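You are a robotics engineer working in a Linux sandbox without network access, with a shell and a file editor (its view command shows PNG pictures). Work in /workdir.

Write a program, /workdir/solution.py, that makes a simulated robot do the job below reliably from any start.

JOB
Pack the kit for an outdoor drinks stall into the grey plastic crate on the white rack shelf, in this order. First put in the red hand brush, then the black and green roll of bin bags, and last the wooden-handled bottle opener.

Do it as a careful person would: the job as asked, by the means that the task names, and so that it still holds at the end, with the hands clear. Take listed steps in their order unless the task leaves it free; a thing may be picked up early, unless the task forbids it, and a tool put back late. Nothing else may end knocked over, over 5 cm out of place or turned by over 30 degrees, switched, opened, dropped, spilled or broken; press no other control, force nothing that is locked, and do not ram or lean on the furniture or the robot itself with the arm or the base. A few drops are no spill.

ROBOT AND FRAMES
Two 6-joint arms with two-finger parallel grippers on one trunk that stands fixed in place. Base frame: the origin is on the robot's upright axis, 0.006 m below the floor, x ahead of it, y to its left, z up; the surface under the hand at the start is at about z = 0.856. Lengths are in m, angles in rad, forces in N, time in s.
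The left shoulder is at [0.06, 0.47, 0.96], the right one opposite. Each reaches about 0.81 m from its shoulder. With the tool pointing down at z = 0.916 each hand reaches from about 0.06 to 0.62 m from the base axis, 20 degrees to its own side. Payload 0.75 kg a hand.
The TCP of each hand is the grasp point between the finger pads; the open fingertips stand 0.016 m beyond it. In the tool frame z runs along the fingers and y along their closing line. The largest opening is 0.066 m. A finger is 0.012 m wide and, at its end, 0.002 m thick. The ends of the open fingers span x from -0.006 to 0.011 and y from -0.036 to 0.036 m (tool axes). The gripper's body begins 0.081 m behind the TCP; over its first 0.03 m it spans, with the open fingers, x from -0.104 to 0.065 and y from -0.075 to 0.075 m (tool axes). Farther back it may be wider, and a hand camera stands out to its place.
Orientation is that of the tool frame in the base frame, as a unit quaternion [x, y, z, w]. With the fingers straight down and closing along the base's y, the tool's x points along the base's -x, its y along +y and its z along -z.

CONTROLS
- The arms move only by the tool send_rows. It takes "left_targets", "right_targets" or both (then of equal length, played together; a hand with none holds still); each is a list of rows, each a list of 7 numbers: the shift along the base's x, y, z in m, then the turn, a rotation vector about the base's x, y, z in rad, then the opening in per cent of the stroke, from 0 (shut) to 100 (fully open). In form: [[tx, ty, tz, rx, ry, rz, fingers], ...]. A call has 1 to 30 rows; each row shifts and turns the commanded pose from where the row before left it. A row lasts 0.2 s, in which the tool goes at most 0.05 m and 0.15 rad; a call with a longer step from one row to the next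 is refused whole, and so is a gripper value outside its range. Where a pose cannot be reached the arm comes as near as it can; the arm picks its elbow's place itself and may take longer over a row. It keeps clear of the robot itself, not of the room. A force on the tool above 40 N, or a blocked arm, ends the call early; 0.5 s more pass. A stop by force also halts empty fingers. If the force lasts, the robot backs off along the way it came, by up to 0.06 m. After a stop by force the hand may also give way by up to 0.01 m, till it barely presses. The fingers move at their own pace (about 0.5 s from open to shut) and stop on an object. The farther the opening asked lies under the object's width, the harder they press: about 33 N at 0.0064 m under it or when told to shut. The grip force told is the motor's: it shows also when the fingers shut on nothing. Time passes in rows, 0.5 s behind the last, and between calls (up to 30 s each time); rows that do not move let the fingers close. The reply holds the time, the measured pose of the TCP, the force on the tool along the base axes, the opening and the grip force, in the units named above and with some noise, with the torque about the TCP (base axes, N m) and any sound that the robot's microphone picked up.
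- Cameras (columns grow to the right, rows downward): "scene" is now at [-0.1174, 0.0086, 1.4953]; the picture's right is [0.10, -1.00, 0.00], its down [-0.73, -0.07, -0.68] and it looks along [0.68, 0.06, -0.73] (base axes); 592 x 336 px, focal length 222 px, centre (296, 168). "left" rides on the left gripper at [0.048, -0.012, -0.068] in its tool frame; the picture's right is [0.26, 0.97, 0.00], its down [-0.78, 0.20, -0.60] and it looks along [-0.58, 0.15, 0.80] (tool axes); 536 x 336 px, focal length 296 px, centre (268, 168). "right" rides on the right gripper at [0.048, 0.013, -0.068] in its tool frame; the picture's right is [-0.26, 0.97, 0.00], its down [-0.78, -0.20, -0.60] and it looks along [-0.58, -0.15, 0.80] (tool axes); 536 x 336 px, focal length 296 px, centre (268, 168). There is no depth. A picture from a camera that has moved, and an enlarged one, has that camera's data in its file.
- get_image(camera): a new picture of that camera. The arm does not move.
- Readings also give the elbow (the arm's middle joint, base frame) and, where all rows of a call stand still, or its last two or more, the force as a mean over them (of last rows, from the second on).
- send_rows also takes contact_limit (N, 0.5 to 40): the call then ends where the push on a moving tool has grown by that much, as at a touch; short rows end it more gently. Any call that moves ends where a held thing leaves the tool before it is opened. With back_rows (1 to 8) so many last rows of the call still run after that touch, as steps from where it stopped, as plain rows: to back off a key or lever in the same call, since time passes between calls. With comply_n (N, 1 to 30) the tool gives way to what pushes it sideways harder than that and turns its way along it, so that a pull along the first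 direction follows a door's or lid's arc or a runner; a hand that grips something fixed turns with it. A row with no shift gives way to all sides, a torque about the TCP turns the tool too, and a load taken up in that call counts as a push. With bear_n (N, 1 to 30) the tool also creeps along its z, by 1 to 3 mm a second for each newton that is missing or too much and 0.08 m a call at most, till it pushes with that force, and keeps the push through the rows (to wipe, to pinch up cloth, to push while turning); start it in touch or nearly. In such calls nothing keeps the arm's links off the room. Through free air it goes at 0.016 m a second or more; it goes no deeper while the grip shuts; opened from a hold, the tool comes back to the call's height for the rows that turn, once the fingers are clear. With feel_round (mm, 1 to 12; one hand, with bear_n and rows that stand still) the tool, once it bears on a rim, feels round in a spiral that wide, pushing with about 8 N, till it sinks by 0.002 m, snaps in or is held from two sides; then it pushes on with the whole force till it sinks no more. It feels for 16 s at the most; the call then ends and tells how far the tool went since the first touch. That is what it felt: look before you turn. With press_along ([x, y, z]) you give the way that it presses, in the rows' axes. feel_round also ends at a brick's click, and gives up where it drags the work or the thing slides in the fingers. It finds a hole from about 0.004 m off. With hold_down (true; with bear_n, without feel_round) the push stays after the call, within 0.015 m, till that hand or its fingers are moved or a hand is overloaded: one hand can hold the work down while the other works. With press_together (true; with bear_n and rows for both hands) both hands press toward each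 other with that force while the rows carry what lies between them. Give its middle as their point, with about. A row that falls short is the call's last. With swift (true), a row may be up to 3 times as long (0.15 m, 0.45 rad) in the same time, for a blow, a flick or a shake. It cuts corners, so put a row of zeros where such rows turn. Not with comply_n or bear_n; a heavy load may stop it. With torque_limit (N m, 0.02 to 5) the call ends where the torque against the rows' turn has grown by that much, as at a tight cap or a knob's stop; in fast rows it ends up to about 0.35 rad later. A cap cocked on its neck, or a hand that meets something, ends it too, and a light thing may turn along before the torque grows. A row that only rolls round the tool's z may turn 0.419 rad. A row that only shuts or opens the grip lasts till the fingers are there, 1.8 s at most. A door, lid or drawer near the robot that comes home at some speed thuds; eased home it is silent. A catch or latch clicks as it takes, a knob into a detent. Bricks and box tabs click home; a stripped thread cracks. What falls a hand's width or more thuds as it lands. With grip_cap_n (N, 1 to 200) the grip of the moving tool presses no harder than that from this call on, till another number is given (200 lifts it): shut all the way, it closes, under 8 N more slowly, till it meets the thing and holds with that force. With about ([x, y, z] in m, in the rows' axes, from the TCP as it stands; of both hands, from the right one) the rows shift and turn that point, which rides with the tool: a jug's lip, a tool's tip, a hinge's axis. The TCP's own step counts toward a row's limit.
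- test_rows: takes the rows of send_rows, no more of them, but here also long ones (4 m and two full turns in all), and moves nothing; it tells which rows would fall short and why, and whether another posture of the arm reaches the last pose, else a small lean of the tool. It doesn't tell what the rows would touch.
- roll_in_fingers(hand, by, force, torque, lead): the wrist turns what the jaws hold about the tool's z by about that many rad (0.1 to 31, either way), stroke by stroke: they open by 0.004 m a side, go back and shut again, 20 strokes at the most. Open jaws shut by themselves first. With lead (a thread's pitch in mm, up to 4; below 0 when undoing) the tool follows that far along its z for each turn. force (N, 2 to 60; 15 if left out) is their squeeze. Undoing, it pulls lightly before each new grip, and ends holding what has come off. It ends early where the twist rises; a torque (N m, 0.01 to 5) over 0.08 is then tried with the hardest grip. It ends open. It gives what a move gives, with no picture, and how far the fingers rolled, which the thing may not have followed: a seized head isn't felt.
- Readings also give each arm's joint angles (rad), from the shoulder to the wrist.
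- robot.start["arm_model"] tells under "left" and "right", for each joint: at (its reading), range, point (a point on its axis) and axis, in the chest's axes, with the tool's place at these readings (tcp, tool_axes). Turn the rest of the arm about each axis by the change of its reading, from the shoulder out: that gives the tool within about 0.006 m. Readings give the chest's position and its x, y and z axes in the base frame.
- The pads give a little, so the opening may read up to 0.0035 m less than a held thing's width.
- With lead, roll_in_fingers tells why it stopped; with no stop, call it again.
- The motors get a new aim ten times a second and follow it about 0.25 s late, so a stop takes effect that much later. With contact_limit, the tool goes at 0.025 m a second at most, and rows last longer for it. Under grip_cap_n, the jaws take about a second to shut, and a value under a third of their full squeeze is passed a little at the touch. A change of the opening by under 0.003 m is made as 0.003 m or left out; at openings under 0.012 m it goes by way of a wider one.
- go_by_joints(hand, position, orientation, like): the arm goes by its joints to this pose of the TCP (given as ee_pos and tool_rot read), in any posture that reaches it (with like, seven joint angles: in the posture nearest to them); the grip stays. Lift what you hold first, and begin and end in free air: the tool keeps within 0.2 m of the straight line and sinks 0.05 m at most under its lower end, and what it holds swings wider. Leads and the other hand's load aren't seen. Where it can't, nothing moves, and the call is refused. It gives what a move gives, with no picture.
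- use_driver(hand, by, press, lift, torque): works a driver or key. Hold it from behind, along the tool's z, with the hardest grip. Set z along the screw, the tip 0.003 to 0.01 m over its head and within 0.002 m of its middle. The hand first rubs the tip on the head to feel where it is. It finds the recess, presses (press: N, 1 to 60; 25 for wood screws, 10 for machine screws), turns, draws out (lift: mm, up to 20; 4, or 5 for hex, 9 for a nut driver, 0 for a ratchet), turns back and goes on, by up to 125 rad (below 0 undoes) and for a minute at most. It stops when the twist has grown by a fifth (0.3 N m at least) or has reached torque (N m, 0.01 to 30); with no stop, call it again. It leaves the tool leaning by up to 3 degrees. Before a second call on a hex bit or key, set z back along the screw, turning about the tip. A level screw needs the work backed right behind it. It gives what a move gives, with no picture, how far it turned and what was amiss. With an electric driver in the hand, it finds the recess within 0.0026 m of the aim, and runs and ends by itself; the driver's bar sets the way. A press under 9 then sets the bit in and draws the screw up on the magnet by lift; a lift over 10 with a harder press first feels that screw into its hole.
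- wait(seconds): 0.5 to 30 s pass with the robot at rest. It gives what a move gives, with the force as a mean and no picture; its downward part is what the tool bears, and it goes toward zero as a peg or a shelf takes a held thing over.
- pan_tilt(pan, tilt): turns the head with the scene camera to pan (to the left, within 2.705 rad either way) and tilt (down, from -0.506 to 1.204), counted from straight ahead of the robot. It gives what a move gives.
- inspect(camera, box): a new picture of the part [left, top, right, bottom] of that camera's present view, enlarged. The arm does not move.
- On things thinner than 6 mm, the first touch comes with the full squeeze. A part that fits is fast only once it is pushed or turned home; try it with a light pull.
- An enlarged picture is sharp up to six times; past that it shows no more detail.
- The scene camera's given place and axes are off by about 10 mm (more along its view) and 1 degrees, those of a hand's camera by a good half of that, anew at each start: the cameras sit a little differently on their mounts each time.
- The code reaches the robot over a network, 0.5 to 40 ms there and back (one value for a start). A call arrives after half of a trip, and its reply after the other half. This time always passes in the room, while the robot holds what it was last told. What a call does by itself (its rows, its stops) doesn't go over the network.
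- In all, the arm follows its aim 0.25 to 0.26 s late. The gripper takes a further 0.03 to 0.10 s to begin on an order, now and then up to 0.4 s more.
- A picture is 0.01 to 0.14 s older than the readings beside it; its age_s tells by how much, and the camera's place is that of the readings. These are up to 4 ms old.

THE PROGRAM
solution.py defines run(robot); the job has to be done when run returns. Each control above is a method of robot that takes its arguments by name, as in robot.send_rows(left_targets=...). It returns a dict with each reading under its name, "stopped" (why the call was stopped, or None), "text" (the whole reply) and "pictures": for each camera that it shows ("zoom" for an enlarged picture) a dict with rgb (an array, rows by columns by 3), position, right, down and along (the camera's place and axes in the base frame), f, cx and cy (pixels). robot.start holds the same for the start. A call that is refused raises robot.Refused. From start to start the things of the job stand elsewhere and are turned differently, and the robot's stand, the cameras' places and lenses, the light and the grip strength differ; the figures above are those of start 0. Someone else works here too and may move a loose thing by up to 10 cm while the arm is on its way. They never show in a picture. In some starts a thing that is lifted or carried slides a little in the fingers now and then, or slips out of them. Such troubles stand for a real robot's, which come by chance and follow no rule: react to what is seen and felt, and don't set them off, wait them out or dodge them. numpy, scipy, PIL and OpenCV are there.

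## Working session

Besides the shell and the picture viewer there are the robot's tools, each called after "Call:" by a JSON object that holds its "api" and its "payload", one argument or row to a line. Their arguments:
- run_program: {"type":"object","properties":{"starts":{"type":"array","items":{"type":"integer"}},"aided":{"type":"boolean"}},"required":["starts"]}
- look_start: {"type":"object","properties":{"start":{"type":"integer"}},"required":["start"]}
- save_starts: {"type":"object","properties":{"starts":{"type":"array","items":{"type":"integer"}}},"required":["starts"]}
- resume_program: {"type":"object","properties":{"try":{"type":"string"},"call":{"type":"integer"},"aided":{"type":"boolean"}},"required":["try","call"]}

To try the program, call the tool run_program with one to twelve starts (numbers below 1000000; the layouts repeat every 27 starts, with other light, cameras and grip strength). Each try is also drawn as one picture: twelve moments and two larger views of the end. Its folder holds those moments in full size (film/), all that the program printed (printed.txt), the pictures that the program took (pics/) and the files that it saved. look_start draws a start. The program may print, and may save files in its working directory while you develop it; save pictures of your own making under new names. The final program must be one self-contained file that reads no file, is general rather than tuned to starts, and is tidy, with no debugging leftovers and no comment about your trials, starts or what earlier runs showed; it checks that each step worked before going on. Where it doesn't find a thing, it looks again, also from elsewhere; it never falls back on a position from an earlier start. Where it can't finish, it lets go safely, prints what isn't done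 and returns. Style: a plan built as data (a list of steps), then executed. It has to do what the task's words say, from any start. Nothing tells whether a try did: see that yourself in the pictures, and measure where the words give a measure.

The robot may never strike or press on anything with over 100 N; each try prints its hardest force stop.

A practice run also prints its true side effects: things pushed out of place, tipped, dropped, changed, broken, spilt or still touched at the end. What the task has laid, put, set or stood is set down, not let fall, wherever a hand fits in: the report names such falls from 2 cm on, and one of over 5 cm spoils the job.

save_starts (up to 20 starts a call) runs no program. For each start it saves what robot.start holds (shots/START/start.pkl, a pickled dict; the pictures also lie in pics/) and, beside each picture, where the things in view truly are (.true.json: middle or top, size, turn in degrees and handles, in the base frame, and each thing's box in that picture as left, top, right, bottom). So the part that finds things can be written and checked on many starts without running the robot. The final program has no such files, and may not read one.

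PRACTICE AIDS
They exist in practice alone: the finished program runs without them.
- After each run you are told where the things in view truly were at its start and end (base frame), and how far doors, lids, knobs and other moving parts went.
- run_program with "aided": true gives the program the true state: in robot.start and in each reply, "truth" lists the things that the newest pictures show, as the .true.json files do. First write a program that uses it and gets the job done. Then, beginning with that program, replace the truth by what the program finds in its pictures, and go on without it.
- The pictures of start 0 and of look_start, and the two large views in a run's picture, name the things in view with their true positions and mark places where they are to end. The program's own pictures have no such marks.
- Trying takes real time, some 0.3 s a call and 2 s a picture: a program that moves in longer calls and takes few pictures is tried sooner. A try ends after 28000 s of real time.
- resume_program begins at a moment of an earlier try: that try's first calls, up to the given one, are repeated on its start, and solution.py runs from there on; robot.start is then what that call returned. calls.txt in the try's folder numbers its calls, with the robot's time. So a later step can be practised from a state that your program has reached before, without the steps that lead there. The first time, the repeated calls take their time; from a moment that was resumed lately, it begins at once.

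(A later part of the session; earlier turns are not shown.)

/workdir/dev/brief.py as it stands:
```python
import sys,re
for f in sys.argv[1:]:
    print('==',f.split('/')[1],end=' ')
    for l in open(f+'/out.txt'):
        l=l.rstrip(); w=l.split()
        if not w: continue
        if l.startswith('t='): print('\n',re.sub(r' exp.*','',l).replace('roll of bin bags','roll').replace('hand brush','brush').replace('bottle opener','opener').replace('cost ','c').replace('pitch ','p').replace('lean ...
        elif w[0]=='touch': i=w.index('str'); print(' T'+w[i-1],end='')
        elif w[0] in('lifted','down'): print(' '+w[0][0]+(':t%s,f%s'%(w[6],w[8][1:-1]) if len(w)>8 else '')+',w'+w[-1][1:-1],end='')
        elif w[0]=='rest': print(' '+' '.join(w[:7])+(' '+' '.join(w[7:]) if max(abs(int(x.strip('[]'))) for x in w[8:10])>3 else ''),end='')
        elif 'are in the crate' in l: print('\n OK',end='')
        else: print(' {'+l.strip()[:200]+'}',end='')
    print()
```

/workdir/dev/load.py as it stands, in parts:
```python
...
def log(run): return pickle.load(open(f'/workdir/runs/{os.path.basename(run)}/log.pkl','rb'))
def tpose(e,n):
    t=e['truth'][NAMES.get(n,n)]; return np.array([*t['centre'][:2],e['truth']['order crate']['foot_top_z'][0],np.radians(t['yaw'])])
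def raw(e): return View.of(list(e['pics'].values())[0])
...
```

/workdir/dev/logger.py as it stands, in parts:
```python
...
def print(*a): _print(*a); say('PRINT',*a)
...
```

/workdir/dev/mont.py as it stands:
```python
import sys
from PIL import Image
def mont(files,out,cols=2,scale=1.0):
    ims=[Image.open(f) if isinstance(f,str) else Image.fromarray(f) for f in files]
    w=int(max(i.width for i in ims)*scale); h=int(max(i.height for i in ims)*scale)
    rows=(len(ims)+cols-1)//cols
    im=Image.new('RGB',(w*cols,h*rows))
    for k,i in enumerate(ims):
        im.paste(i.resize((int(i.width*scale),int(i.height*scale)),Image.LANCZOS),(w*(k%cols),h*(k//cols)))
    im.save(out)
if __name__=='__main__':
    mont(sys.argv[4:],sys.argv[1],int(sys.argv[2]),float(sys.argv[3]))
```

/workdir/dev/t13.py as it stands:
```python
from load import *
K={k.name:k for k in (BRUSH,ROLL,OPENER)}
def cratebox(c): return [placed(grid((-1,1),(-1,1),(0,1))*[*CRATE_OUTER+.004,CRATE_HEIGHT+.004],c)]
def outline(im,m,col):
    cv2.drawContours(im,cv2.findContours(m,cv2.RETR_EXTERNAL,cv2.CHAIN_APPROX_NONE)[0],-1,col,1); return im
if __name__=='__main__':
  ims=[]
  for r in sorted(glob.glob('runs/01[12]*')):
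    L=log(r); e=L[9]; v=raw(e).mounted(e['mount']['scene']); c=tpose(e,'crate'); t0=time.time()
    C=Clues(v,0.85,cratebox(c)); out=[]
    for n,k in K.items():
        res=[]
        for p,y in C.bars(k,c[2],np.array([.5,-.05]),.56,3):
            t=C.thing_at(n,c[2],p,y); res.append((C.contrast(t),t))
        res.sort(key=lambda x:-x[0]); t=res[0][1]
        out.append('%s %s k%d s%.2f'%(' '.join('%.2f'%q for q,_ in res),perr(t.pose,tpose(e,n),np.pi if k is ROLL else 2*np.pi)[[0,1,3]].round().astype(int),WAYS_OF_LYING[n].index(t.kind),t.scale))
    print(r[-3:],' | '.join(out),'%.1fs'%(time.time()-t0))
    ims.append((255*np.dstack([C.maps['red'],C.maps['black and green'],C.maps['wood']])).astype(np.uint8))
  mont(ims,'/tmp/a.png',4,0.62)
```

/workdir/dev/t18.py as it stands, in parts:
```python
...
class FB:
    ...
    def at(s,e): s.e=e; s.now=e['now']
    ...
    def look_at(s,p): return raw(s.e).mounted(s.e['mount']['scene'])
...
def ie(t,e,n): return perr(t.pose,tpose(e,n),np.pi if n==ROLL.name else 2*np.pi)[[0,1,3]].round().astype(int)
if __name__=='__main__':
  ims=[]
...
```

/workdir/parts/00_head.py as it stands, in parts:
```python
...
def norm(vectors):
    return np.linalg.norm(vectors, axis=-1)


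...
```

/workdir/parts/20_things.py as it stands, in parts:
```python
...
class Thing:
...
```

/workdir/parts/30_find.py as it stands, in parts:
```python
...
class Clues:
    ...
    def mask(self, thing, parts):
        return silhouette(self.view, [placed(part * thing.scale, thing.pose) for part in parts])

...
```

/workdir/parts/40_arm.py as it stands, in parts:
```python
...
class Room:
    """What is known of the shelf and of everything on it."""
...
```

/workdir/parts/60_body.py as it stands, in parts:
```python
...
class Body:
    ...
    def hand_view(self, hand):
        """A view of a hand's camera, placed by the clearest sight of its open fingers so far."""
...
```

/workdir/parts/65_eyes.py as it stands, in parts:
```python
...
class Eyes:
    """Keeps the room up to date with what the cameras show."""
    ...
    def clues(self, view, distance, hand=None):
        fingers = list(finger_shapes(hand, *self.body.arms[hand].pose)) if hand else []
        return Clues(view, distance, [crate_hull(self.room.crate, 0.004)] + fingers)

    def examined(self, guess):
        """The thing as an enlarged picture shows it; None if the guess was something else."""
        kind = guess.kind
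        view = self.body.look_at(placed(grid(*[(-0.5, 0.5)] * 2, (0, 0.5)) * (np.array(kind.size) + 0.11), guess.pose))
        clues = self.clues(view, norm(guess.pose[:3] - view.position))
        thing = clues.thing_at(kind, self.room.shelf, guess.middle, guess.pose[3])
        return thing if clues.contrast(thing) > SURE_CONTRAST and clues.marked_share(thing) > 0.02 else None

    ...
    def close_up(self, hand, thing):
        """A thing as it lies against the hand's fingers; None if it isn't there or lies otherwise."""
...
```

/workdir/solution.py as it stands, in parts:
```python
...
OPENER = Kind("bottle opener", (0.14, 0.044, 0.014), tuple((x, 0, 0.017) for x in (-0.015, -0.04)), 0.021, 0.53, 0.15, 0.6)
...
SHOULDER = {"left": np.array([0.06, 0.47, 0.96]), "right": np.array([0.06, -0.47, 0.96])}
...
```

```bash
cd /workdir && python3 dev/brief.py runs/013* | cut -c1-900; grep -h touch runs/013_start81/out.txt; grep opener runs/013_start91/out.txt | cut -c1-200
cat > dev/show.py <<'E'
from load import *
L=log(sys.argv[1]); I=[i for i,e in enumerate(L) if any(t in e['tag'] for t in sys.argv[2].split(','))]
I=eval('I['+sys.argv[3]+']') if len(sys.argv)>3 else I; print([(i,L[i]['tag'][:12]) for i in I])
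mont([raw(L[i]).rgb for i in I],sys.argv[4] if len(sys.argv)>4 else '/tmp/a.png',4,.65)
E
python3 dev/show.py 013_start85 close_up,side_e,examined\ h :4; python3 dev/show.py 013_start91 'close_up b,side_error b,examined b' -8: /tmp/b.png
```

```text
== 013_start104  {SURVEY [1 4 -1] [10 238]} L[0 -3]-0 k0/0
 t=18 brush right crate c2/31 p-20 l0.30 -0.75 | C[-3 3]-1 k0/0 S6 l:t2,f40,w35 T13(14) d:t37,f-2,w34 rest [4 2 19] 2 tilt 90 L[9 9]3
 t=84 roll right crate c0/23 p-10 l0.15 0.45 | C[21 -2]-0 S3 l:t22,f9,w48 T-2(12) d:t47,f-1,w46 rest [-21 4 26] 3 tilt 56 L[1 -0]0
 t=144 opener right crate c11/17 p-30 l0.15 0.00 | C[-9 -0]-1 S1 T7(21) l:t11,f35,w21 T10(12) d:t7,f10,w21 rest [7 -2 8] 1 tilt 0
 OK
== 013_start81  {SURVEY [0 3 -1] [10 268]} L[-2 0]-1 k0/0
 t=17 brush left crate c0/24 p-10 l0.15 -0.85 | C[-11 -4]2 k0/0 S3 l:t1,f44,w35 T1(8) d:t52,f5,w34 rest [-7 13 19] -3 tilt 90 L[2 -12]8
 t=86 roll right relay c0/12 p-10 l0.00 0.00 | C[-3 -0]6 S0 {STOPPED t=107 stopped in row 9 (right hand): the held thing left the tool; the comma [('[221 387 1155]', '0.435', array([ 1.3, -1.6,  3.4])), ('[539 -225 928]', '0.531', array([3.6, 1. , 0.9]))]} {PRINT Looking again: stopped in row 9 (right hand): the held thing left the tool; the commanded pose is now the measured one} d:t2,f-1,w0 L[2 -9]5
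 t=119 roll right relay c0/12 p0 l0.00 0.00 | C[16 -7]6 S1 l:t8,f41,w47 T-10(26) d:t2,f-1,w45 L[-5 1]-0
 t=182 roll left crate c2/9 p-30 l0.00 0.30 | C[-22 14]-4 S0 l:t3,f32,w50 T12(12) d:t19,f6,w49 rest [-25 18 26] -3 tilt 56 L[-2 -1]1
 t=234 opener left crate c1/4 p-20 l0.15 -0.15 | C[2 -12]2 S3 T2(17) l:t9,f39,w20 T8(15) d:t4,f11,w20 rest [-11 1 8] -3 tilt 0
 OK
== 013_start85  {SURVEY [-2 -2 1] [95 252]} L[2 -4]0 k0/0 {SLIDE [57 57 0] 0.9 right [553 50 841 242]} {CRATE [-1 -2]} {slid [56 37 0] [609 87 841 242]} L[1 -4]0 k0/0
 t=78 brush right relay c1/43 p-30 l0.00 0.00 | CNONE {PRINT Looking again: the hand brush does not lie as it was seen} L[1 -4]0 k0/0
 t=102 brush right relay c1/43 p-30 l0.00 0.00 | CNONE {PRINT Looking again: the hand brush does not lie as it was seen} L[1 -4]0 k0/0
 t=118 brush right relay c1/43 p-30 l0.00 0.00 | CNONE {PRINT Looking again: the hand brush does not lie as it was seen} L[1 -4]0 k0/0
 t=134 brush right relay c1/43 p-30 l0.00 0.00 | CNONE {PRINT Looking again: the hand brush does not lie as it was seen} L[1 -4]0 k0/0
 t=150 brush right relay c1/43 p-30 l0.00 0.00 | CNONE {PRINT Looking again: the hand brush does not lie as it was seen} L[1 -4]0 k0/0
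 t=165 brush right relay c1/43 p-30 l0.00 0.00 | CNONE {PRINT Looking again: the hand brush does not lie as it was seen} L[1 -4]0 k0/0
 t=181 brush right relay c1/43 p-30 l0.00 0.00 | CNONE {PRINT Looking again: the hand brush does not lie as it was seen} L[1 -4]0 k0/0
 t=197 brush right relay c1/43 p-30 l0.00 0.00 | CNONE {PRINT Looking again: the hand brush does not lie as it was seen} L[1 -4]0 k0/0
 t=212 brush right relay c1/43 p-30 l0.00 0.00 | CNONE {PRINT Looking again: the hand brush does not lie as it was seen} L[1 -4]0 k0/0
 t=228 brush right relay c1/43 p-30 l0.00 0.00 | CNONE {PRINT Looking again: the hand brush does not lie as it was seen} L[1 -4]0 k0/0
 t=244 brush right relay c1/43 p-30 l0.00 0.00 | CNONE {PRINT Looking again: the hand brush does not lie as it was seen} L[1 -4]0 k0/0
 t=259 brush right relay c1/43 p-30 l0.00 0.00 | CNONE {PRINT Looking again: the hand brush does not lie as it was seen} L[1 -4]0 k0/0
 t=274 brush right relay c1/43 p-30 l0.00 0.00 | CNONE {PRINT Looking again: the hand brush does not lie as it was seen} {PRINT Stopped: the hand brush is still outside the crate. Not done: put the hand brush into the crate; put the roll of bin bags into the crate; put the bottle opener into the crate; leave the crate in} {SLIDE [-56 -37 -0] 1.0 right [609 87 841 242]} {CRATE [-2 -2]} {slid [5 9 0] [558 59 841 212]}
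== 013_start91  {SURVEY [-2 -3 -0] [-105 272]} L[1 -6]-1 k0/0
 t=19 brush right crate c1/19 p-30 l0.15 -0.55 | C[-7 -0]-0 k0/0 S2 l:t1,f35,w36 {STOPPED t=61 stopped in row 12 (right hand): the held thing left the tool; the comm [('[221 390 1152]', '0.431', array([ 2.3, -1.5,  4.9])), ('[500 -61 1004]', '0.579', array([ 3.2,  0.8, -2.2]))]} {TEXT heard: thud} {PRINT Looking again: stopped in row 12 (right hand): the held thing left the tool; the commanded pose is now the measured one} d:t90,f12,w0 {REJ hand [-219 -90]110 k0/90} {REJ hand [-213 35]110 k0/90} {REJ hand [-215 35]110 k0/90} {REJ hand [-218 38]110 k0/90} {REJ hand [-243 -17]-65 k0/90} {REJ hand [-224 50]105 k0/90} {REJ hand [-221 -119]107 k0/90} LNONE GNONE G[10 -17]-178 k1/90 L[0 -5]1
 t=101 roll right crate c0/25 p-20 l0.15 0.30 | C[-0 9]2 S0 l:t11,f42,w46 T-2(13) d:t28,f1,w45 rest [3 7 26] 3 tilt 2 L[0 1]-0
 t=163 opener right relay c2/20 p20 l0.15 0.00 | C[10 -2]0 S3 T2(32) {STOPPED t=187 stopped in row 10 (right hand): the held thing left the tool; the comm [('[221 387 1150]', '0.429', array([ 0.3,  1.8, -1.7])), ('[289 -148 911]', '0.349', array([-1.3,  1.6, -0.8]))]} {PRINT Looking again: stopped in row 10 (right hand): the held thing left the tool; the commanded pose is now the measured one} d:t0,f0,w0 L[-0 1]-0
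 t=195 opener right relay c2/20 p20 l0.15 0.00 | C[10 -2]1 S3 T1(34) l:t8,f37,w21 T3(13) d:t7,f-1,w21 L[-0 1]0
 t=249 opener left crate c3/12 p-20 l0.15 -0.30 | C[-10 -1]1 S0 T6(23) l:t11,f34,w21 {STOPPED t=276 stopped in row 5 (left hand): the held thing left the tool; the comman [('[312 24 976]', '0.494', array([-4.9,  7.1, -4.3]))]} {TEXT heard: thud, thud, thud} {PRINT Looking again: stopped in row 5 (left hand): the held thing left the tool; the commanded pose is now the measured one} d:t15,f-853,w0 {REJ bott [-196 132]-8} {REJ bott [-247 65]160} {REJ bott [-250 64]161} {REJ bott [-199 135]-7} {REJ bott [-202 46]-15} {REJ bott [-233 138]-25} {REJ bott [-191 130]-13} {REJ bott [-241 65]159} {REJ bott [-242 71]154} {REJ bott [-214 50]-15} {REJ bott [-203 -17]-16} {REJ bott [-243 143]-28} LNONE GNONE GNONE GNONE GNONE {PRINT Stopped: the bottle opener is nowhere to be seen. Not done: put the bottle opener into the crate; leave the crate in its place}
  touch 22(-4) 19(4) 15(4) 11(4) 7(4) 2(4) -0(4) 0(6) 1(8) -0(1) str 0.566 err [-1 -2 -0]
  touch 24(4) 19(2) 15(4) 12(4) 8(6) 6(8) 1(6) -2(7) -3(14) -5(12) -7(17) -8(18) -10(21) -10(26) -10(17) str 0.473 err [4 3 -10]
  touch 24(4) 21(5) 17(5) 14(6) 13(8) 12(10) 12(12) 12(4) str 0.572 err [2 0 12]
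  touch 15(1) 13(6) 9(7) 4(5) 2(9) 2(16) 2(17) 2(12) str 0.507 err [-1 -1 2]
  touch 21(6) 17(4) 16(8) 12(8) 12(9) 8(12) 8(15) 8(6) str 0.562 err [3 -0 8]
t=163 bottle opener right relay cost 2/20 pitch 20 lean 0.15 0.00 exp [-34 1 23] from [303 -120 848 1252] to [320 60 848 1178]
t=195 bottle opener right relay cost 2/20 pitch 20 lean 0.15 0.00 exp [-34 1 23] from [303 -126 848 1272] to [320 60 848 1178]
t=249 bottle opener left crate cost 3/12 pitch -20 lean 0.15 -0.30 exp [17 -1 4] from [319 53 848 1177] to [581 53 860 1420]
PRINT Stopped: the bottle opener is nowhere to be seen. Not done: put the bottle opener into the crate; leave the crate in its place
[(8, 'examined han'), (15, 'examined han'), (16, 'close_up han'), (19, 'examined han')]
[(57, 'examined bot'), (58, 'examined bot'), (60, 'examined bot'), (61, 'examined bot'), (62, 'examined bot'), (64, 'examined bot'), (65, 'examined bot'), (66, 'examined bot')]
```

View /tmp/a.png

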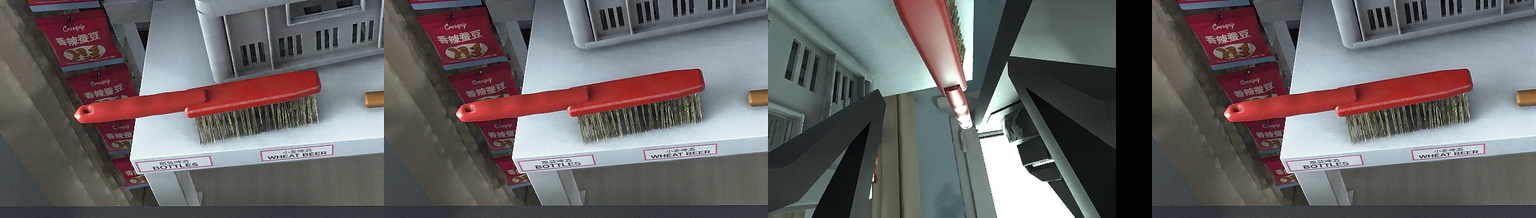

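View /tmp/b.png

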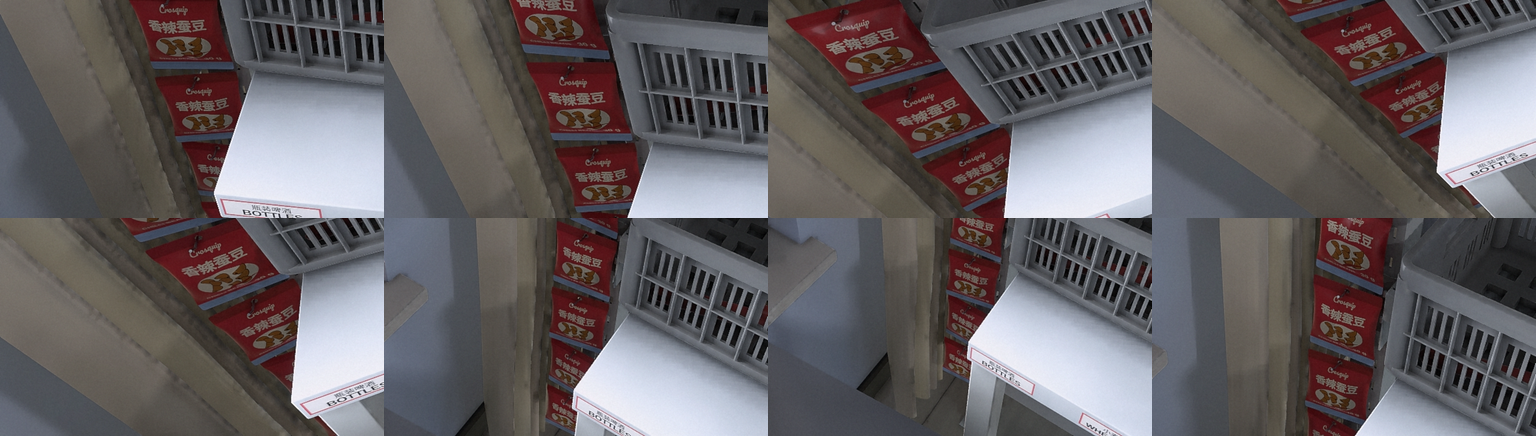

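```bash
cd /workdir && grep -h -E "^t=|lifted" runs/013_start{81,104,91}/out.txt | sed -E 's/cost.*exp/exp/; s/from.*//' | tr '\n' ' ' | sed 's/t=/\n/g' | cut -c1-130
cat > dev/t21.py <<'E'
from t18 import *
def replay(r):
    L=log(r); B=FB(L); E=Eyes(B)
    for i,e in enumerate(L):
        if not e['room']: continue
        B.at(e); B.mount=dict(e['mount']); B.finger_support=dict.fromkeys(SHOULDER,9); m=e['room']; E.room=Room(m['crate'],pillars=m['pillars'],edge=m['edge']); B.first_view=raw(L[0])
        for n,(sz,gp,p) in m['things'].items():
            k=min(WAYS_OF_LYING[n],key=lambda k:norm(np.subtract(k.grip_points[0],gp[0]))); E.room.things[n]=Thing(k,p.copy(),e['truth'][n]['size'][0]/.14 if n==OPENER.name and n in e['truth'] else 1)
        tag,_,n=e['tag'].partition(' '); yield E,e,tag,n,list(e['pics'])[0]
def drawn(C,t,col=(0,255,255),im=None): return outline(C.view.rgb.copy() if im is None else im,C.mask(t,t.kind.looks.body),col)
if __name__=='__main__':
  ims=[]
  for r in sys.argv[2:]:
    for E,e,tag,n,h in replay(r):
        if sys.argv[1] not in n: continue
        if tag=='close_up':
            t0=E.room.things[n]; t=E.close_up(h,t0) or t0; v=E.body.hand_view(h); C=E.clues(v,norm(t0.middle-v.position),h)
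        elif tag=='examined' and e['truth']:
            t0=Thing(K[n],tpose(e,n)); t=E.examined(t0) or t0; v=E.body.look_at(0); C=E.clues(v,norm(t0.middle-v.position))
        else: continue
        ims+=[drawn(C,t0,(255,0,255),drawn(C,t)),drawn(C,t,im=np.repeat((C.maps[t.kind.looks.colour]*255).astype(np.uint8)[...,None],3,2))]
  mont(ims[:24],'/tmp/a.png',6,.44)
E
export OMP_NUM_THREADS=1 OPENBLAS_NUM_THREADS=1; python3 dev/t21.py roll 013_start81 013_start104 013_start91
```

```text
17 hand brush left crate exp [27 -2 21]     lifted rel [17 -5 15] tilt 1 foot [44] w [35] 
86 roll of bin bags right relay exp [-0 0 2]  
119 roll of bin bags right relay exp [0 0 3]     lifted rel [-17 -0 -2] tilt 8 foot [41] w [47] 
182 roll of bin bags left crate exp [1 -0 2]     lifted rel [-19 -12 13] tilt 3 foot [32] w [50] 
234 bottle opener left crate exp [17 1 4]     lifted rel [16 -10 8] tilt 9 foot [39] w [20] 
18 hand brush right crate exp [-42 5 32]     lifted rel [-40 2 28] tilt 2 foot [40] w [35] 
84 roll of bin bags right crate exp [0 0 2]     lifted rel [-21 1 8] tilt 22 foot [9] w [48] 
144 bottle opener right crate exp [18 1 1]     lifted rel [30 -1 0] tilt 11 foot [35] w [21] 
19 hand brush right crate exp [-18 2 29]     lifted rel [-14 -1 26] tilt 1 foot [35] w [36] 
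101 roll of bin bags right crate exp [1 0 2]     lifted rel [-2 -2 -3] tilt 11 foot [42] w [46] 
163 bottle opener right relay exp [-34 1 23]  
195 bottle opener right relay exp [-34 1 23]     lifted rel [-24 -2 23] tilt 8 foot [37] w [21] 
249 bottle opener left crate exp [17 -1 4]     lifted rel [30 -1 5] tilt 11 foot [34] w [21] 
```

View /tmp/a.png

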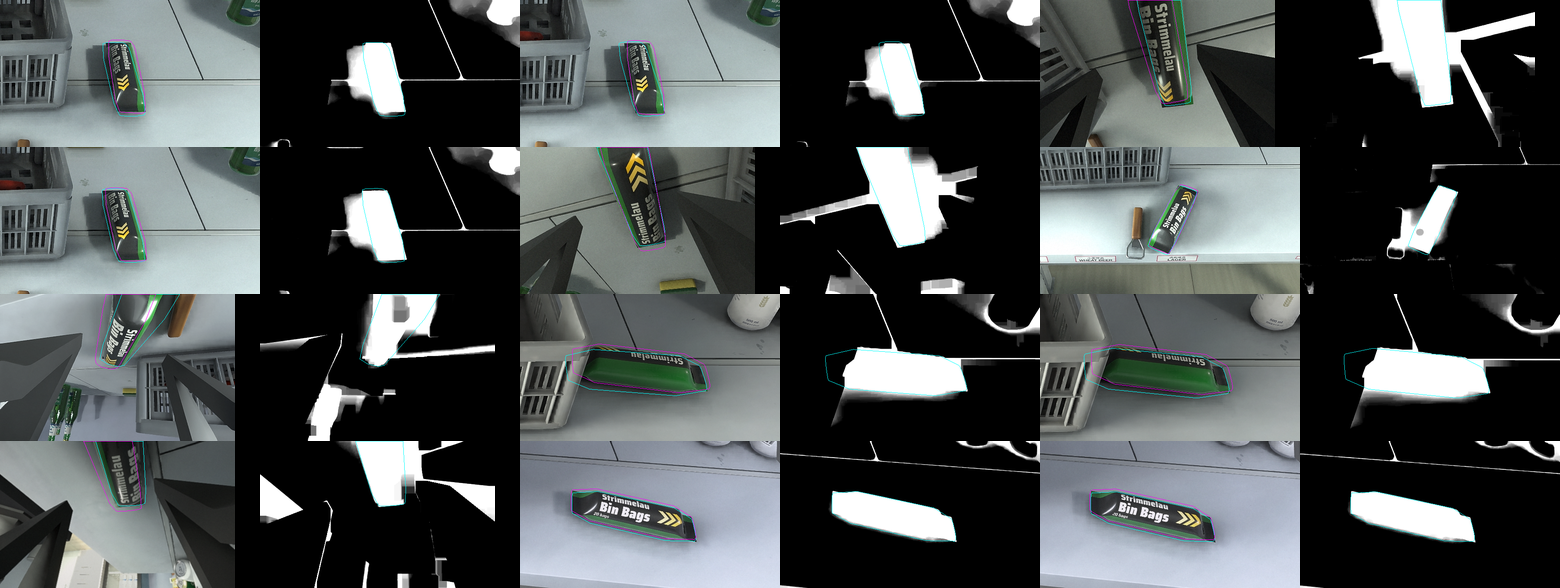

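```bash
cd /workdir && wc -l parts/*.py && cat parts/00_head.py parts/20_things.py parts/30_find.py
```

```text
  174 parts/00_head.py
  134 parts/10_crate.py
   92 parts/20_things.py
  141 parts/30_find.py
   77 parts/35_rack.py
  150 parts/40_arm.py
  412 parts/50_plan.py
  160 parts/60_body.py
  168 parts/65_eyes.py
  230 parts/70_job.py
 1738 total
"""Pack the hand brush, the roll of bin bags and the bottle opener into the crate.

The head camera finds the crate and the things; the hand cameras centre each grip.
A thing that the picking arm cannot bring into the crate is first set down on the
shelf where the other arm can take it.  Lengths are in m, angles in rad.
"""
import functools
import itertools
from dataclasses import dataclass, replace

import cv2
import numpy as np
from scipy.ndimage import map_coordinates
from scipy.optimize import least_squares, minimize
from scipy.spatial.transform import Rotation


class Trouble(Exception):
    """A step did not work."""


# ---------------------------------------------------------------- geometry

X, Y, Z = np.eye(3)


def turn(rotvec):
    """Rotation matrices for rotation vectors of any leading shape."""
    rotvec = np.asarray(rotvec, float)
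    flat = Rotation.from_rotvec(rotvec.reshape(-1, 3)).as_matrix()
    return flat.reshape(rotvec.shape + (3,))


def about(axis, angle):
    return turn(np.asarray(angle, float)[..., None] * axis)


def turn_between(start, end):
    return Rotation.from_matrix(end @ np.swapaxes(start, -1, -2)).as_rotvec()


def norm(vectors):
    return np.linalg.norm(vectors, axis=-1)


def unit(vectors):
    return vectors / np.maximum(norm(vectors), 1e-9)[..., None]


def wrap(angle, period=2 * np.pi):
    return (angle + period / 2) % period - period / 2


def grid(*axes):
    """All combinations of the given values, one per row."""
    return np.stack(np.meshgrid(*axes, indexing="ij"), -1).reshape(-1, len(axes)).astype(float)


def span(half, step):
    """Values from -half to half that include zero."""
    count = int(round(half / step))
    return np.arange(-count, count + 1) * step


def placed(points, pose):
    """Points of an upright thing in the base frame; a pose is [x, y, z, yaw]."""
    pose = np.asarray(pose, float)
    return points @ np.swapaxes(about(Z, pose[..., 3]), -1, -2) + pose[..., None, :3]


def local(points, pose):
    return (points - pose[:3]) @ about(Z, pose[3])


def along_lines(lines, step):
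    """Evenly spaced points on line segments, and the direction at each."""
    points, directions = [], []
    for a, b in np.asarray(lines, float):
        count = max(1, int(round(norm(b - a) / step)))
        points += [a + (b - a) * (i + 0.5) / count for i in range(count)]
        directions += [unit(b - a)] * count
    return np.array(points), np.array(directions)


# ---------------------------------------------------------------- pictures

@dataclass
class View:
    """A picture with its camera; the columns of axes are right, down and along."""
    rgb: np.ndarray
    position: np.ndarray
    axes: np.ndarray
    f: float
    centre: np.ndarray

    @classmethod
    def of(cls, picture):
        axes = np.stack([picture["right"], picture["down"], picture["along"]], 1)
        return cls(np.asarray(picture["rgb"], np.uint8), np.array(picture["position"], float),
                   Rotation.from_matrix(axes).as_matrix(), picture["f"],
                   np.array([picture["cx"], picture["cy"]]) - 0.5)

    @property
    def size(self):
        return np.array(self.rgb.shape[1::-1])

    def mounted(self, offset):
        """The view with the camera shifted and turned in its own axes."""
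        return replace(self, position=self.position + self.axes @ offset[:3],
                       axes=self.axes @ turn(offset[3:]))

    def project(self, points):
        seen = (points - self.position) @ self.axes
        return self.centre + self.f * seen[..., :2] / np.maximum(seen[..., 2:], 0.005)

    def rays(self, pixels):
        return unit((pixels - self.centre) / self.f @ self.axes[:, :2].T + self.axes[:, 2])

    def on_plane(self, pixels, height):
        rays = self.rays(pixels)
        return self.position + rays * (height - self.position[2]) / np.minimum(rays[..., 2:], -0.05)

    def shows(self, pixels, border=0):
        return ((pixels >= border) & (pixels <= self.size - 1 - border)).all(-1)

    def edges(self, points, directions):
        """Pixels of edge points, and the normal of the edge at each."""
        pixels = self.project(points)
        tangent = unit(self.project(points + 0.001 * directions) - pixels)
        return pixels, tangent[..., ::-1] * [1, -1]


def sample(image, pixels):
    """Nearest values of an image; zero outside it."""
    padded = np.pad(image, [(1, 1), (1, 1)] + [(0, 0)] * (image.ndim - 2))
    column = np.clip(pixels[..., 0] + 1.5, 0, image.shape[1] + 1).astype(np.int32)
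    row = np.clip(pixels[..., 1] + 1.5, 0, image.shape[0] + 1).astype(np.int32)
    return padded[row, column]


def blur(image, sigma):
    return cv2.GaussianBlur(image.astype(np.float32), (0, 0), sigma)


def edge_field(rgb, sigma=0.9):
    """Edge strength (0 to 1) times cosine and sine of twice the gradient's angle."""
    level = blur(np.log(rgb.mean(2) + 10), sigma)
    gy, gx = np.gradient(level)
    power = gx * gx + gy * gy
    floor = max(0.012 ** 2, 8 * np.percentile(power, 30))
    return np.dstack([gx * gx - gy * gy, 2 * gx * gy]) / (power + floor)[..., None]


def doubled(normals):
    nx, ny = normals[..., 0], normals[..., 1]
    return np.stack([nx * nx - ny * ny, 2 * nx * ny], -1)


def edge_support(field, pixels, normals):
    return (sample(field, pixels) * doubled(normals)).sum(-1)


def nearest_edges(level, pixels, normals, reach):
    """The strongest step of an image near each pixel along its normal, and its size."""
    offsets = span(reach, 0.25)

    def values(shift):
        at = pixels[:, None] + (offsets + shift)[None, :, None] * normals[:, None]
        return map_coordinates(level, [at[..., 1], at[..., 0]], order=1, mode="nearest")

    step = np.abs(values(0.75) - values(-0.75))
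    best = step.argmax(1)
    strength = step.max(1) * (best > 0) * (best < len(offsets) - 1)
    return pixels + offsets[best, None] * normals, strength


# ---------------------------------------------------------------- the things

def tube(*sections):
    """Corners of a convex, rounded bar through sections of x, half width, bottom and top."""
    angles = np.radians(np.arange(15, 360, 30))
    across, up = (np.sign(wave) * np.abs(wave) ** 0.7 for wave in (np.cos(angles), np.sin(angles)))
    return np.concatenate([np.column_stack([np.full(len(up), x), half * across, low + (high - low) * (1 + up) / 2])
                           for x, half, low, high in sections])


@dataclass(frozen=True, eq=False)
class Looks:
    """How a thing is known in a picture.

    The convex parts of its body have its main colour, and those of its trim tell its ends apart.
    An area of least_mark in its most telling colour shows from any side.
    """
    body: tuple
    colour: str
    mark: str
    least_mark: float
    trim: tuple = ()
    trim_colour: str = "wire"
    size_spread: float = 0.015

    @property
    def middle(self):
        corners = np.concatenate(self.body)
        return (corners.min(0) + corners.max(0)) / 2


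@dataclass(frozen=True, eq=False)
class Kind:
    """A thing in one way of lying; x runs along it and z up from what it rests on."""
    name: str
    size: tuple
    looks: Looks
    grip_points: tuple
    grip_width: float
    max_pitch: float
    max_lean: float
    rolls: bool = False
    laid: tuple = ()


BRUSH_LOOKS = Looks(
    body=(tube((-0.14, 0.007, 0.062, 0.078), (-0.12, 0.011, 0.058, 0.08), (0.002, 0.0105, 0.053, 0.075)),
          tube((-0.018, 0.017, 0.046, 0.068), (0.104, 0.017, 0.046, 0.069), (0.138, 0.013, 0.049, 0.068))),
    colour="red", mark="red", least_mark=1e-3,
    trim=(tube((-0.012, 0.017, 0.0, 0.046), (0.139, 0.016, 0.0, 0.046)),), trim_colour="straw")
ROLL_LOOKS = Looks(
    body=(tube((-0.094, 0.023, 0.02, 0.031), (-0.06, 0.0255, 0.0, 0.052),
               (0.06, 0.0255, 0.0, 0.052), (0.094, 0.023, 0.02, 0.031)),),
    colour="black", mark="print", least_mark=1e-4)
OPENER_LOOKS = Looks(
    body=(tube((-0.068, 0.01, 0.0, 0.014), (0.016, 0.01, 0.0, 0.014)),),
    colour="wood", mark="wood", least_mark=2.5e-4, size_spread=0.05,
    trim=(tube((0.02, 0.01, 0.004, 0.009), (0.05, 0.021, 0.004, 0.009), (0.068, 0.02, 0.004, 0.009)),))


def rolled_brush(quarters, grip_point):
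    """The brush on its side or back, where it is taken by the handle."""
    size = (0.284, 0.078, 0.036) if quarters % 2 else (0.284, 0.036, 0.078)
    body, trim = (tuple((part - 0.039 * Z) @ about(X, quarters * np.pi / 2).T + size[2] / 2 * Z for part in parts)
                  for parts in (BRUSH_LOOKS.body, BRUSH_LOOKS.trim))
    return Kind("hand brush", size, replace(BRUSH_LOOKS, body=body, trim=trim), (grip_point,),
                grip_width=0.022, max_pitch=0.7, max_lean=0.15)


BRUSH = Kind("hand brush", (0.284, 0.036, 0.078), BRUSH_LOOKS, ((0.03, 0, 0.055), (0.05, 0, 0.055)),
             grip_width=0.034, max_pitch=0.7, max_lean=0.45,
             laid=tuple(rolled_brush(side, (-0.04, -0.027 * side, 0.02)) for side in (1, -1)))
ROLL = Kind("roll of bin bags", (0.19, 0.05, 0.053), ROLL_LOOKS, ((0, 0, 0.029),),
            grip_width=0.05, max_pitch=0.875, max_lean=0.6, rolls=True)
OPENER = Kind("bottle opener", (0.14, 0.044, 0.014), OPENER_LOOKS, ((-0.015, 0, 0.017), (-0.04, 0, 0.017)),
              grip_width=0.021, max_pitch=0.7, max_lean=0.15)
WAYS_OF_LYING = {BRUSH.name: (BRUSH, *BRUSH.laid, rolled_brush(2, (-0.04, 0, 0.017))),
                 ROLL.name: (ROLL,), OPENER.name: (OPENER,)}


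@dataclass
class Thing:
    kind: Kind
    pose: np.ndarray
    scale: float = 1.0

    @property
    def middle(self):
        """The middle of its coloured body."""
        return placed(self.kind.looks.middle[None], self.pose)[0]


# ---------------------------------------------------------------- finding the things

def ramp(values, low, high):
    return np.clip((values - low) / (high - low), 0, 1)


def morph(image, operation, size):
    size = 2 * int(size / 2) + 1
    shape = cv2.MORPH_ELLIPSE if size < 20 else cv2.MORPH_RECT
    return cv2.morphologyEx(image.astype(np.float32), operation, cv2.getStructuringElement(shape, (size, size)))


def silhouette(view, parts):
    """A mask of convex parts as the view shows them."""
    mask = np.zeros(view.rgb.shape[:2], np.uint8)
    for part in parts:
        corners = view.project(part[(part - view.position) @ view.axes[:, 2] > 0.01])
        if len(corners):
            cv2.fillConvexPoly(mask, cv2.convexHull(np.int32(16 * corners.clip(-1900, 1900))), 1, shift=4)
    return mask


class Clues:
    """How well each pixel of a view fits the things' colours, from 0 to 1."""

    def __init__(self, view, distance, obstacles=()):
        self.view, self.pixels_per_m = view, view.f / distance
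        self.hidden = silhouette(view, obstacles) > 0
        logs = np.log(blur(view.rgb, 0.7) + 8)
        palest = logs.min(2)
        red, green, blue = np.moveaxis(logs - np.median(logs[palest >= np.percentile(palest, 70)], 0), -1, 0)
        warm, yellow, per_cm = red - green, green - blue, 0.01 * self.pixels_per_m
        shade = blur(morph(green, cv2.MORPH_CLOSE, 9 * per_cm), per_cm).clip(max=0.1) - green
        dark = ramp(shade, 0.35, 0.75) * ramp(warm, 0.3, 0.15) * ~self.hidden
        lemon = ramp(yellow - warm, 0.45, 0.65)
        printed = np.maximum(ramp(-warm, 0.12, 0.28) * ramp(yellow, -0.05, 0.08), lemon)
        wood = (ramp(warm + 0.5 * yellow, 0.16, 0.36) * ramp(warm, 0.08, 0.2) * ramp(warm, 0.8, 0.65)
                * ramp(yellow, 0, 0.15) * (1 - lemon))
        detail = blur(np.abs(green - blur(green, 0.15 * per_cm + 0.7)), 0.2 * per_cm)
        busy = ramp(detail - np.percentile(detail, 20), 0.01, 0.05)
        self.maps = {"red": ramp(warm, 0.3, 0.7), "wood": morph(wood, cv2.MORPH_OPEN, 0.6 * per_cm),
                     "print": printed, "wire": busy, "straw": busy * ramp(blur(yellow, 0.15 * per_cm), 0.08, 0.22) * ramp(warm, 0.6, 0.4),
                     "black": morph(np.maximum(dark, printed), cv2.MORPH_CLOSE, 1.6 * per_cm)}
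        self.gains = {}

    def gain(self, colour):
        """What each pixel earns a silhouette that covers it; edges of the colour count most."""
        if colour not in self.gains:
            known, clue = ~self.hidden | (self.maps[colour] > 0.5), self.maps[colour]
            sigma = 0.005 * self.pixels_per_m
            surround = blur(clue * known, sigma) / (blur(known, sigma) + 1e-3)
            self.gains[colour] = np.where(known, 0.5 * (clue - 0.5) + clue - surround, -0.02).astype(np.float32)
        return self.gains[colour]

    def mask(self, thing, parts):
        return silhouette(self.view, [placed(part * thing.scale, thing.pose) for part in parts])

    def earned(self, colour, mask):
        """The gain under a mask, in square centimetres."""
        return cv2.mean(self.gain(colour), mask)[0] * cv2.countNonZero(mask) / (0.01 * self.pixels_per_m) ** 2

    def score(self, thing):
        """How much of the picture a thing explains with its body and its trim."""
        looks = thing.kind.looks
        body = self.mask(thing, looks.body)
        return (self.earned(looks.colour, body) + self.earned(looks.trim_colour, self.mask(thing, looks.trim) * (1 - body))
                - 0.15 * ((thing.scale - 1) / looks.size_spread) ** 2)

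    def contrast(self, thing):
        """How much better the thing's silhouette fits its colour than the pixels around it do."""
        clue, inside = self.maps[thing.kind.looks.colour], self.mask(thing, thing.kind.looks.body) > 0
        known = ~self.hidden | (clue > 0.5)
        around = (morph(inside, cv2.MORPH_DILATE, 0.03 * self.pixels_per_m) > inside) & known
        return (clue[inside].sum() / max((known & inside).sum(), 0.65 * inside.sum(), 1)
                - clue[around].sum() / max(around.sum(), 1))

    def marked_share(self, thing):
        """How much of the thing's silhouette has its most telling colour."""
        return cv2.mean(self.maps[thing.kind.looks.mark], self.mask(thing, thing.kind.looks.body))[0]

    def fitted(self, thing, spread):
        """The thing moved to fit the view, within a spread along, across, up, round and in size."""
        frame, spread = about(Z, thing.pose[3]), np.array(spread)
        steps = np.minimum(spread, [0.004, 0.003, 0.004, 0.006 / thing.kind.size[0], 0.03])

        def changed(x):
            return Thing(thing.kind, thing.pose + [*frame @ x[:3], x[3]], thing.scale + x[4])

        def loss(x):
            return (0.15 * np.sum((x / (spread + 1e-9)) ** 2)
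                    - self.earned(thing.kind.looks.colour, self.mask(changed(x), thing.kind.looks.body)))

        sight = (thing.pose[:3] - self.view.position) @ frame
        moves = np.diag(steps)
        moves[2, :2] = steps[2] * sight[:2] / sight[2]
        x, least = np.zeros(5), loss(np.zeros(5))
        for size in (3, 1, 0.4, 0.15):
            for _ in range(12):
                before = least
                for move in size * np.concatenate([moves[steps > 0], -moves[steps > 0]]):
                    least, x = min((least, x), (loss(x + move), x + move), key=lambda pair: pair[0])
                if least == before:
                    break
        return changed(x)

    def bars(self, kind, shelf, middle, reach, count):
        """Middles and directions of the bars near a point that look most like the thing's body."""
        step, half = 0.004, np.ptp(np.concatenate(kind.looks.body), axis=0)[:2] / 2
        xs, ys = middle[0] + span(reach, step), middle[1] + span(reach, step)
        points = grid(xs, ys, [shelf + kind.looks.middle[2]]).reshape(len(xs), len(ys), 3)
        clue = blur(self.maps[kind.looks.colour], 0.4 * step * self.pixels_per_m)
        top = sample(clue, self.view.project(points))
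        cells = span(half[0] + 0.02, step)
        yaws, scores = np.radians(np.arange(0, 180, 6)), []
        for yaw in yaws:
            x, y, _ = (grid(cells, cells, [0]) @ about(Z, yaw)).T
            distance = box_distance(x, y, half).reshape(len(cells), -1)
            inside, around = distance < 0, (distance > 0.003) & (distance < 0.018)
            scores.append(cv2.filter2D(top, -1, inside / inside.sum() - around / around.sum(),
                                       borderType=cv2.BORDER_CONSTANT))
        best, turned, found = np.max(scores, 0), yaws[np.argmax(scores, 0)], []
        while len(found) < count and best.max() > 0.15:
            cell = np.unravel_index(best.argmax(), best.shape)
            found.append((points[cell], turned[cell]))
            best[norm(points - points[cell]) < half[0]] = 0
        return found

    def thing_at(self, expected, shelf, point, yaw):
        """The way of lying and the pose that best explain a bar seen towards a point."""
        guesses = [in_line(kind, self.view.position, point, shelf, direction)
                   for kind in WAYS_OF_LYING[expected.name] for direction in (yaw, yaw + np.pi)]
        return max((self.fitted(guess, (0.05, 0.05, 0, 0.5, expected.looks.size_spread)) for guess in guesses),
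                   key=lambda thing: self.score(thing) + 6 * (thing.kind is expected))


def in_line(kind, eye, point, shelf, yaw):
    """A thing on the shelf whose body lies on the line of sight to a point."""
    middle = about(Z, yaw) @ kind.looks.middle
    return Thing(kind, np.append(eye + (point - eye) * (shelf + middle[2] - eye[2]) / (point - eye)[2] - middle, yaw))
```

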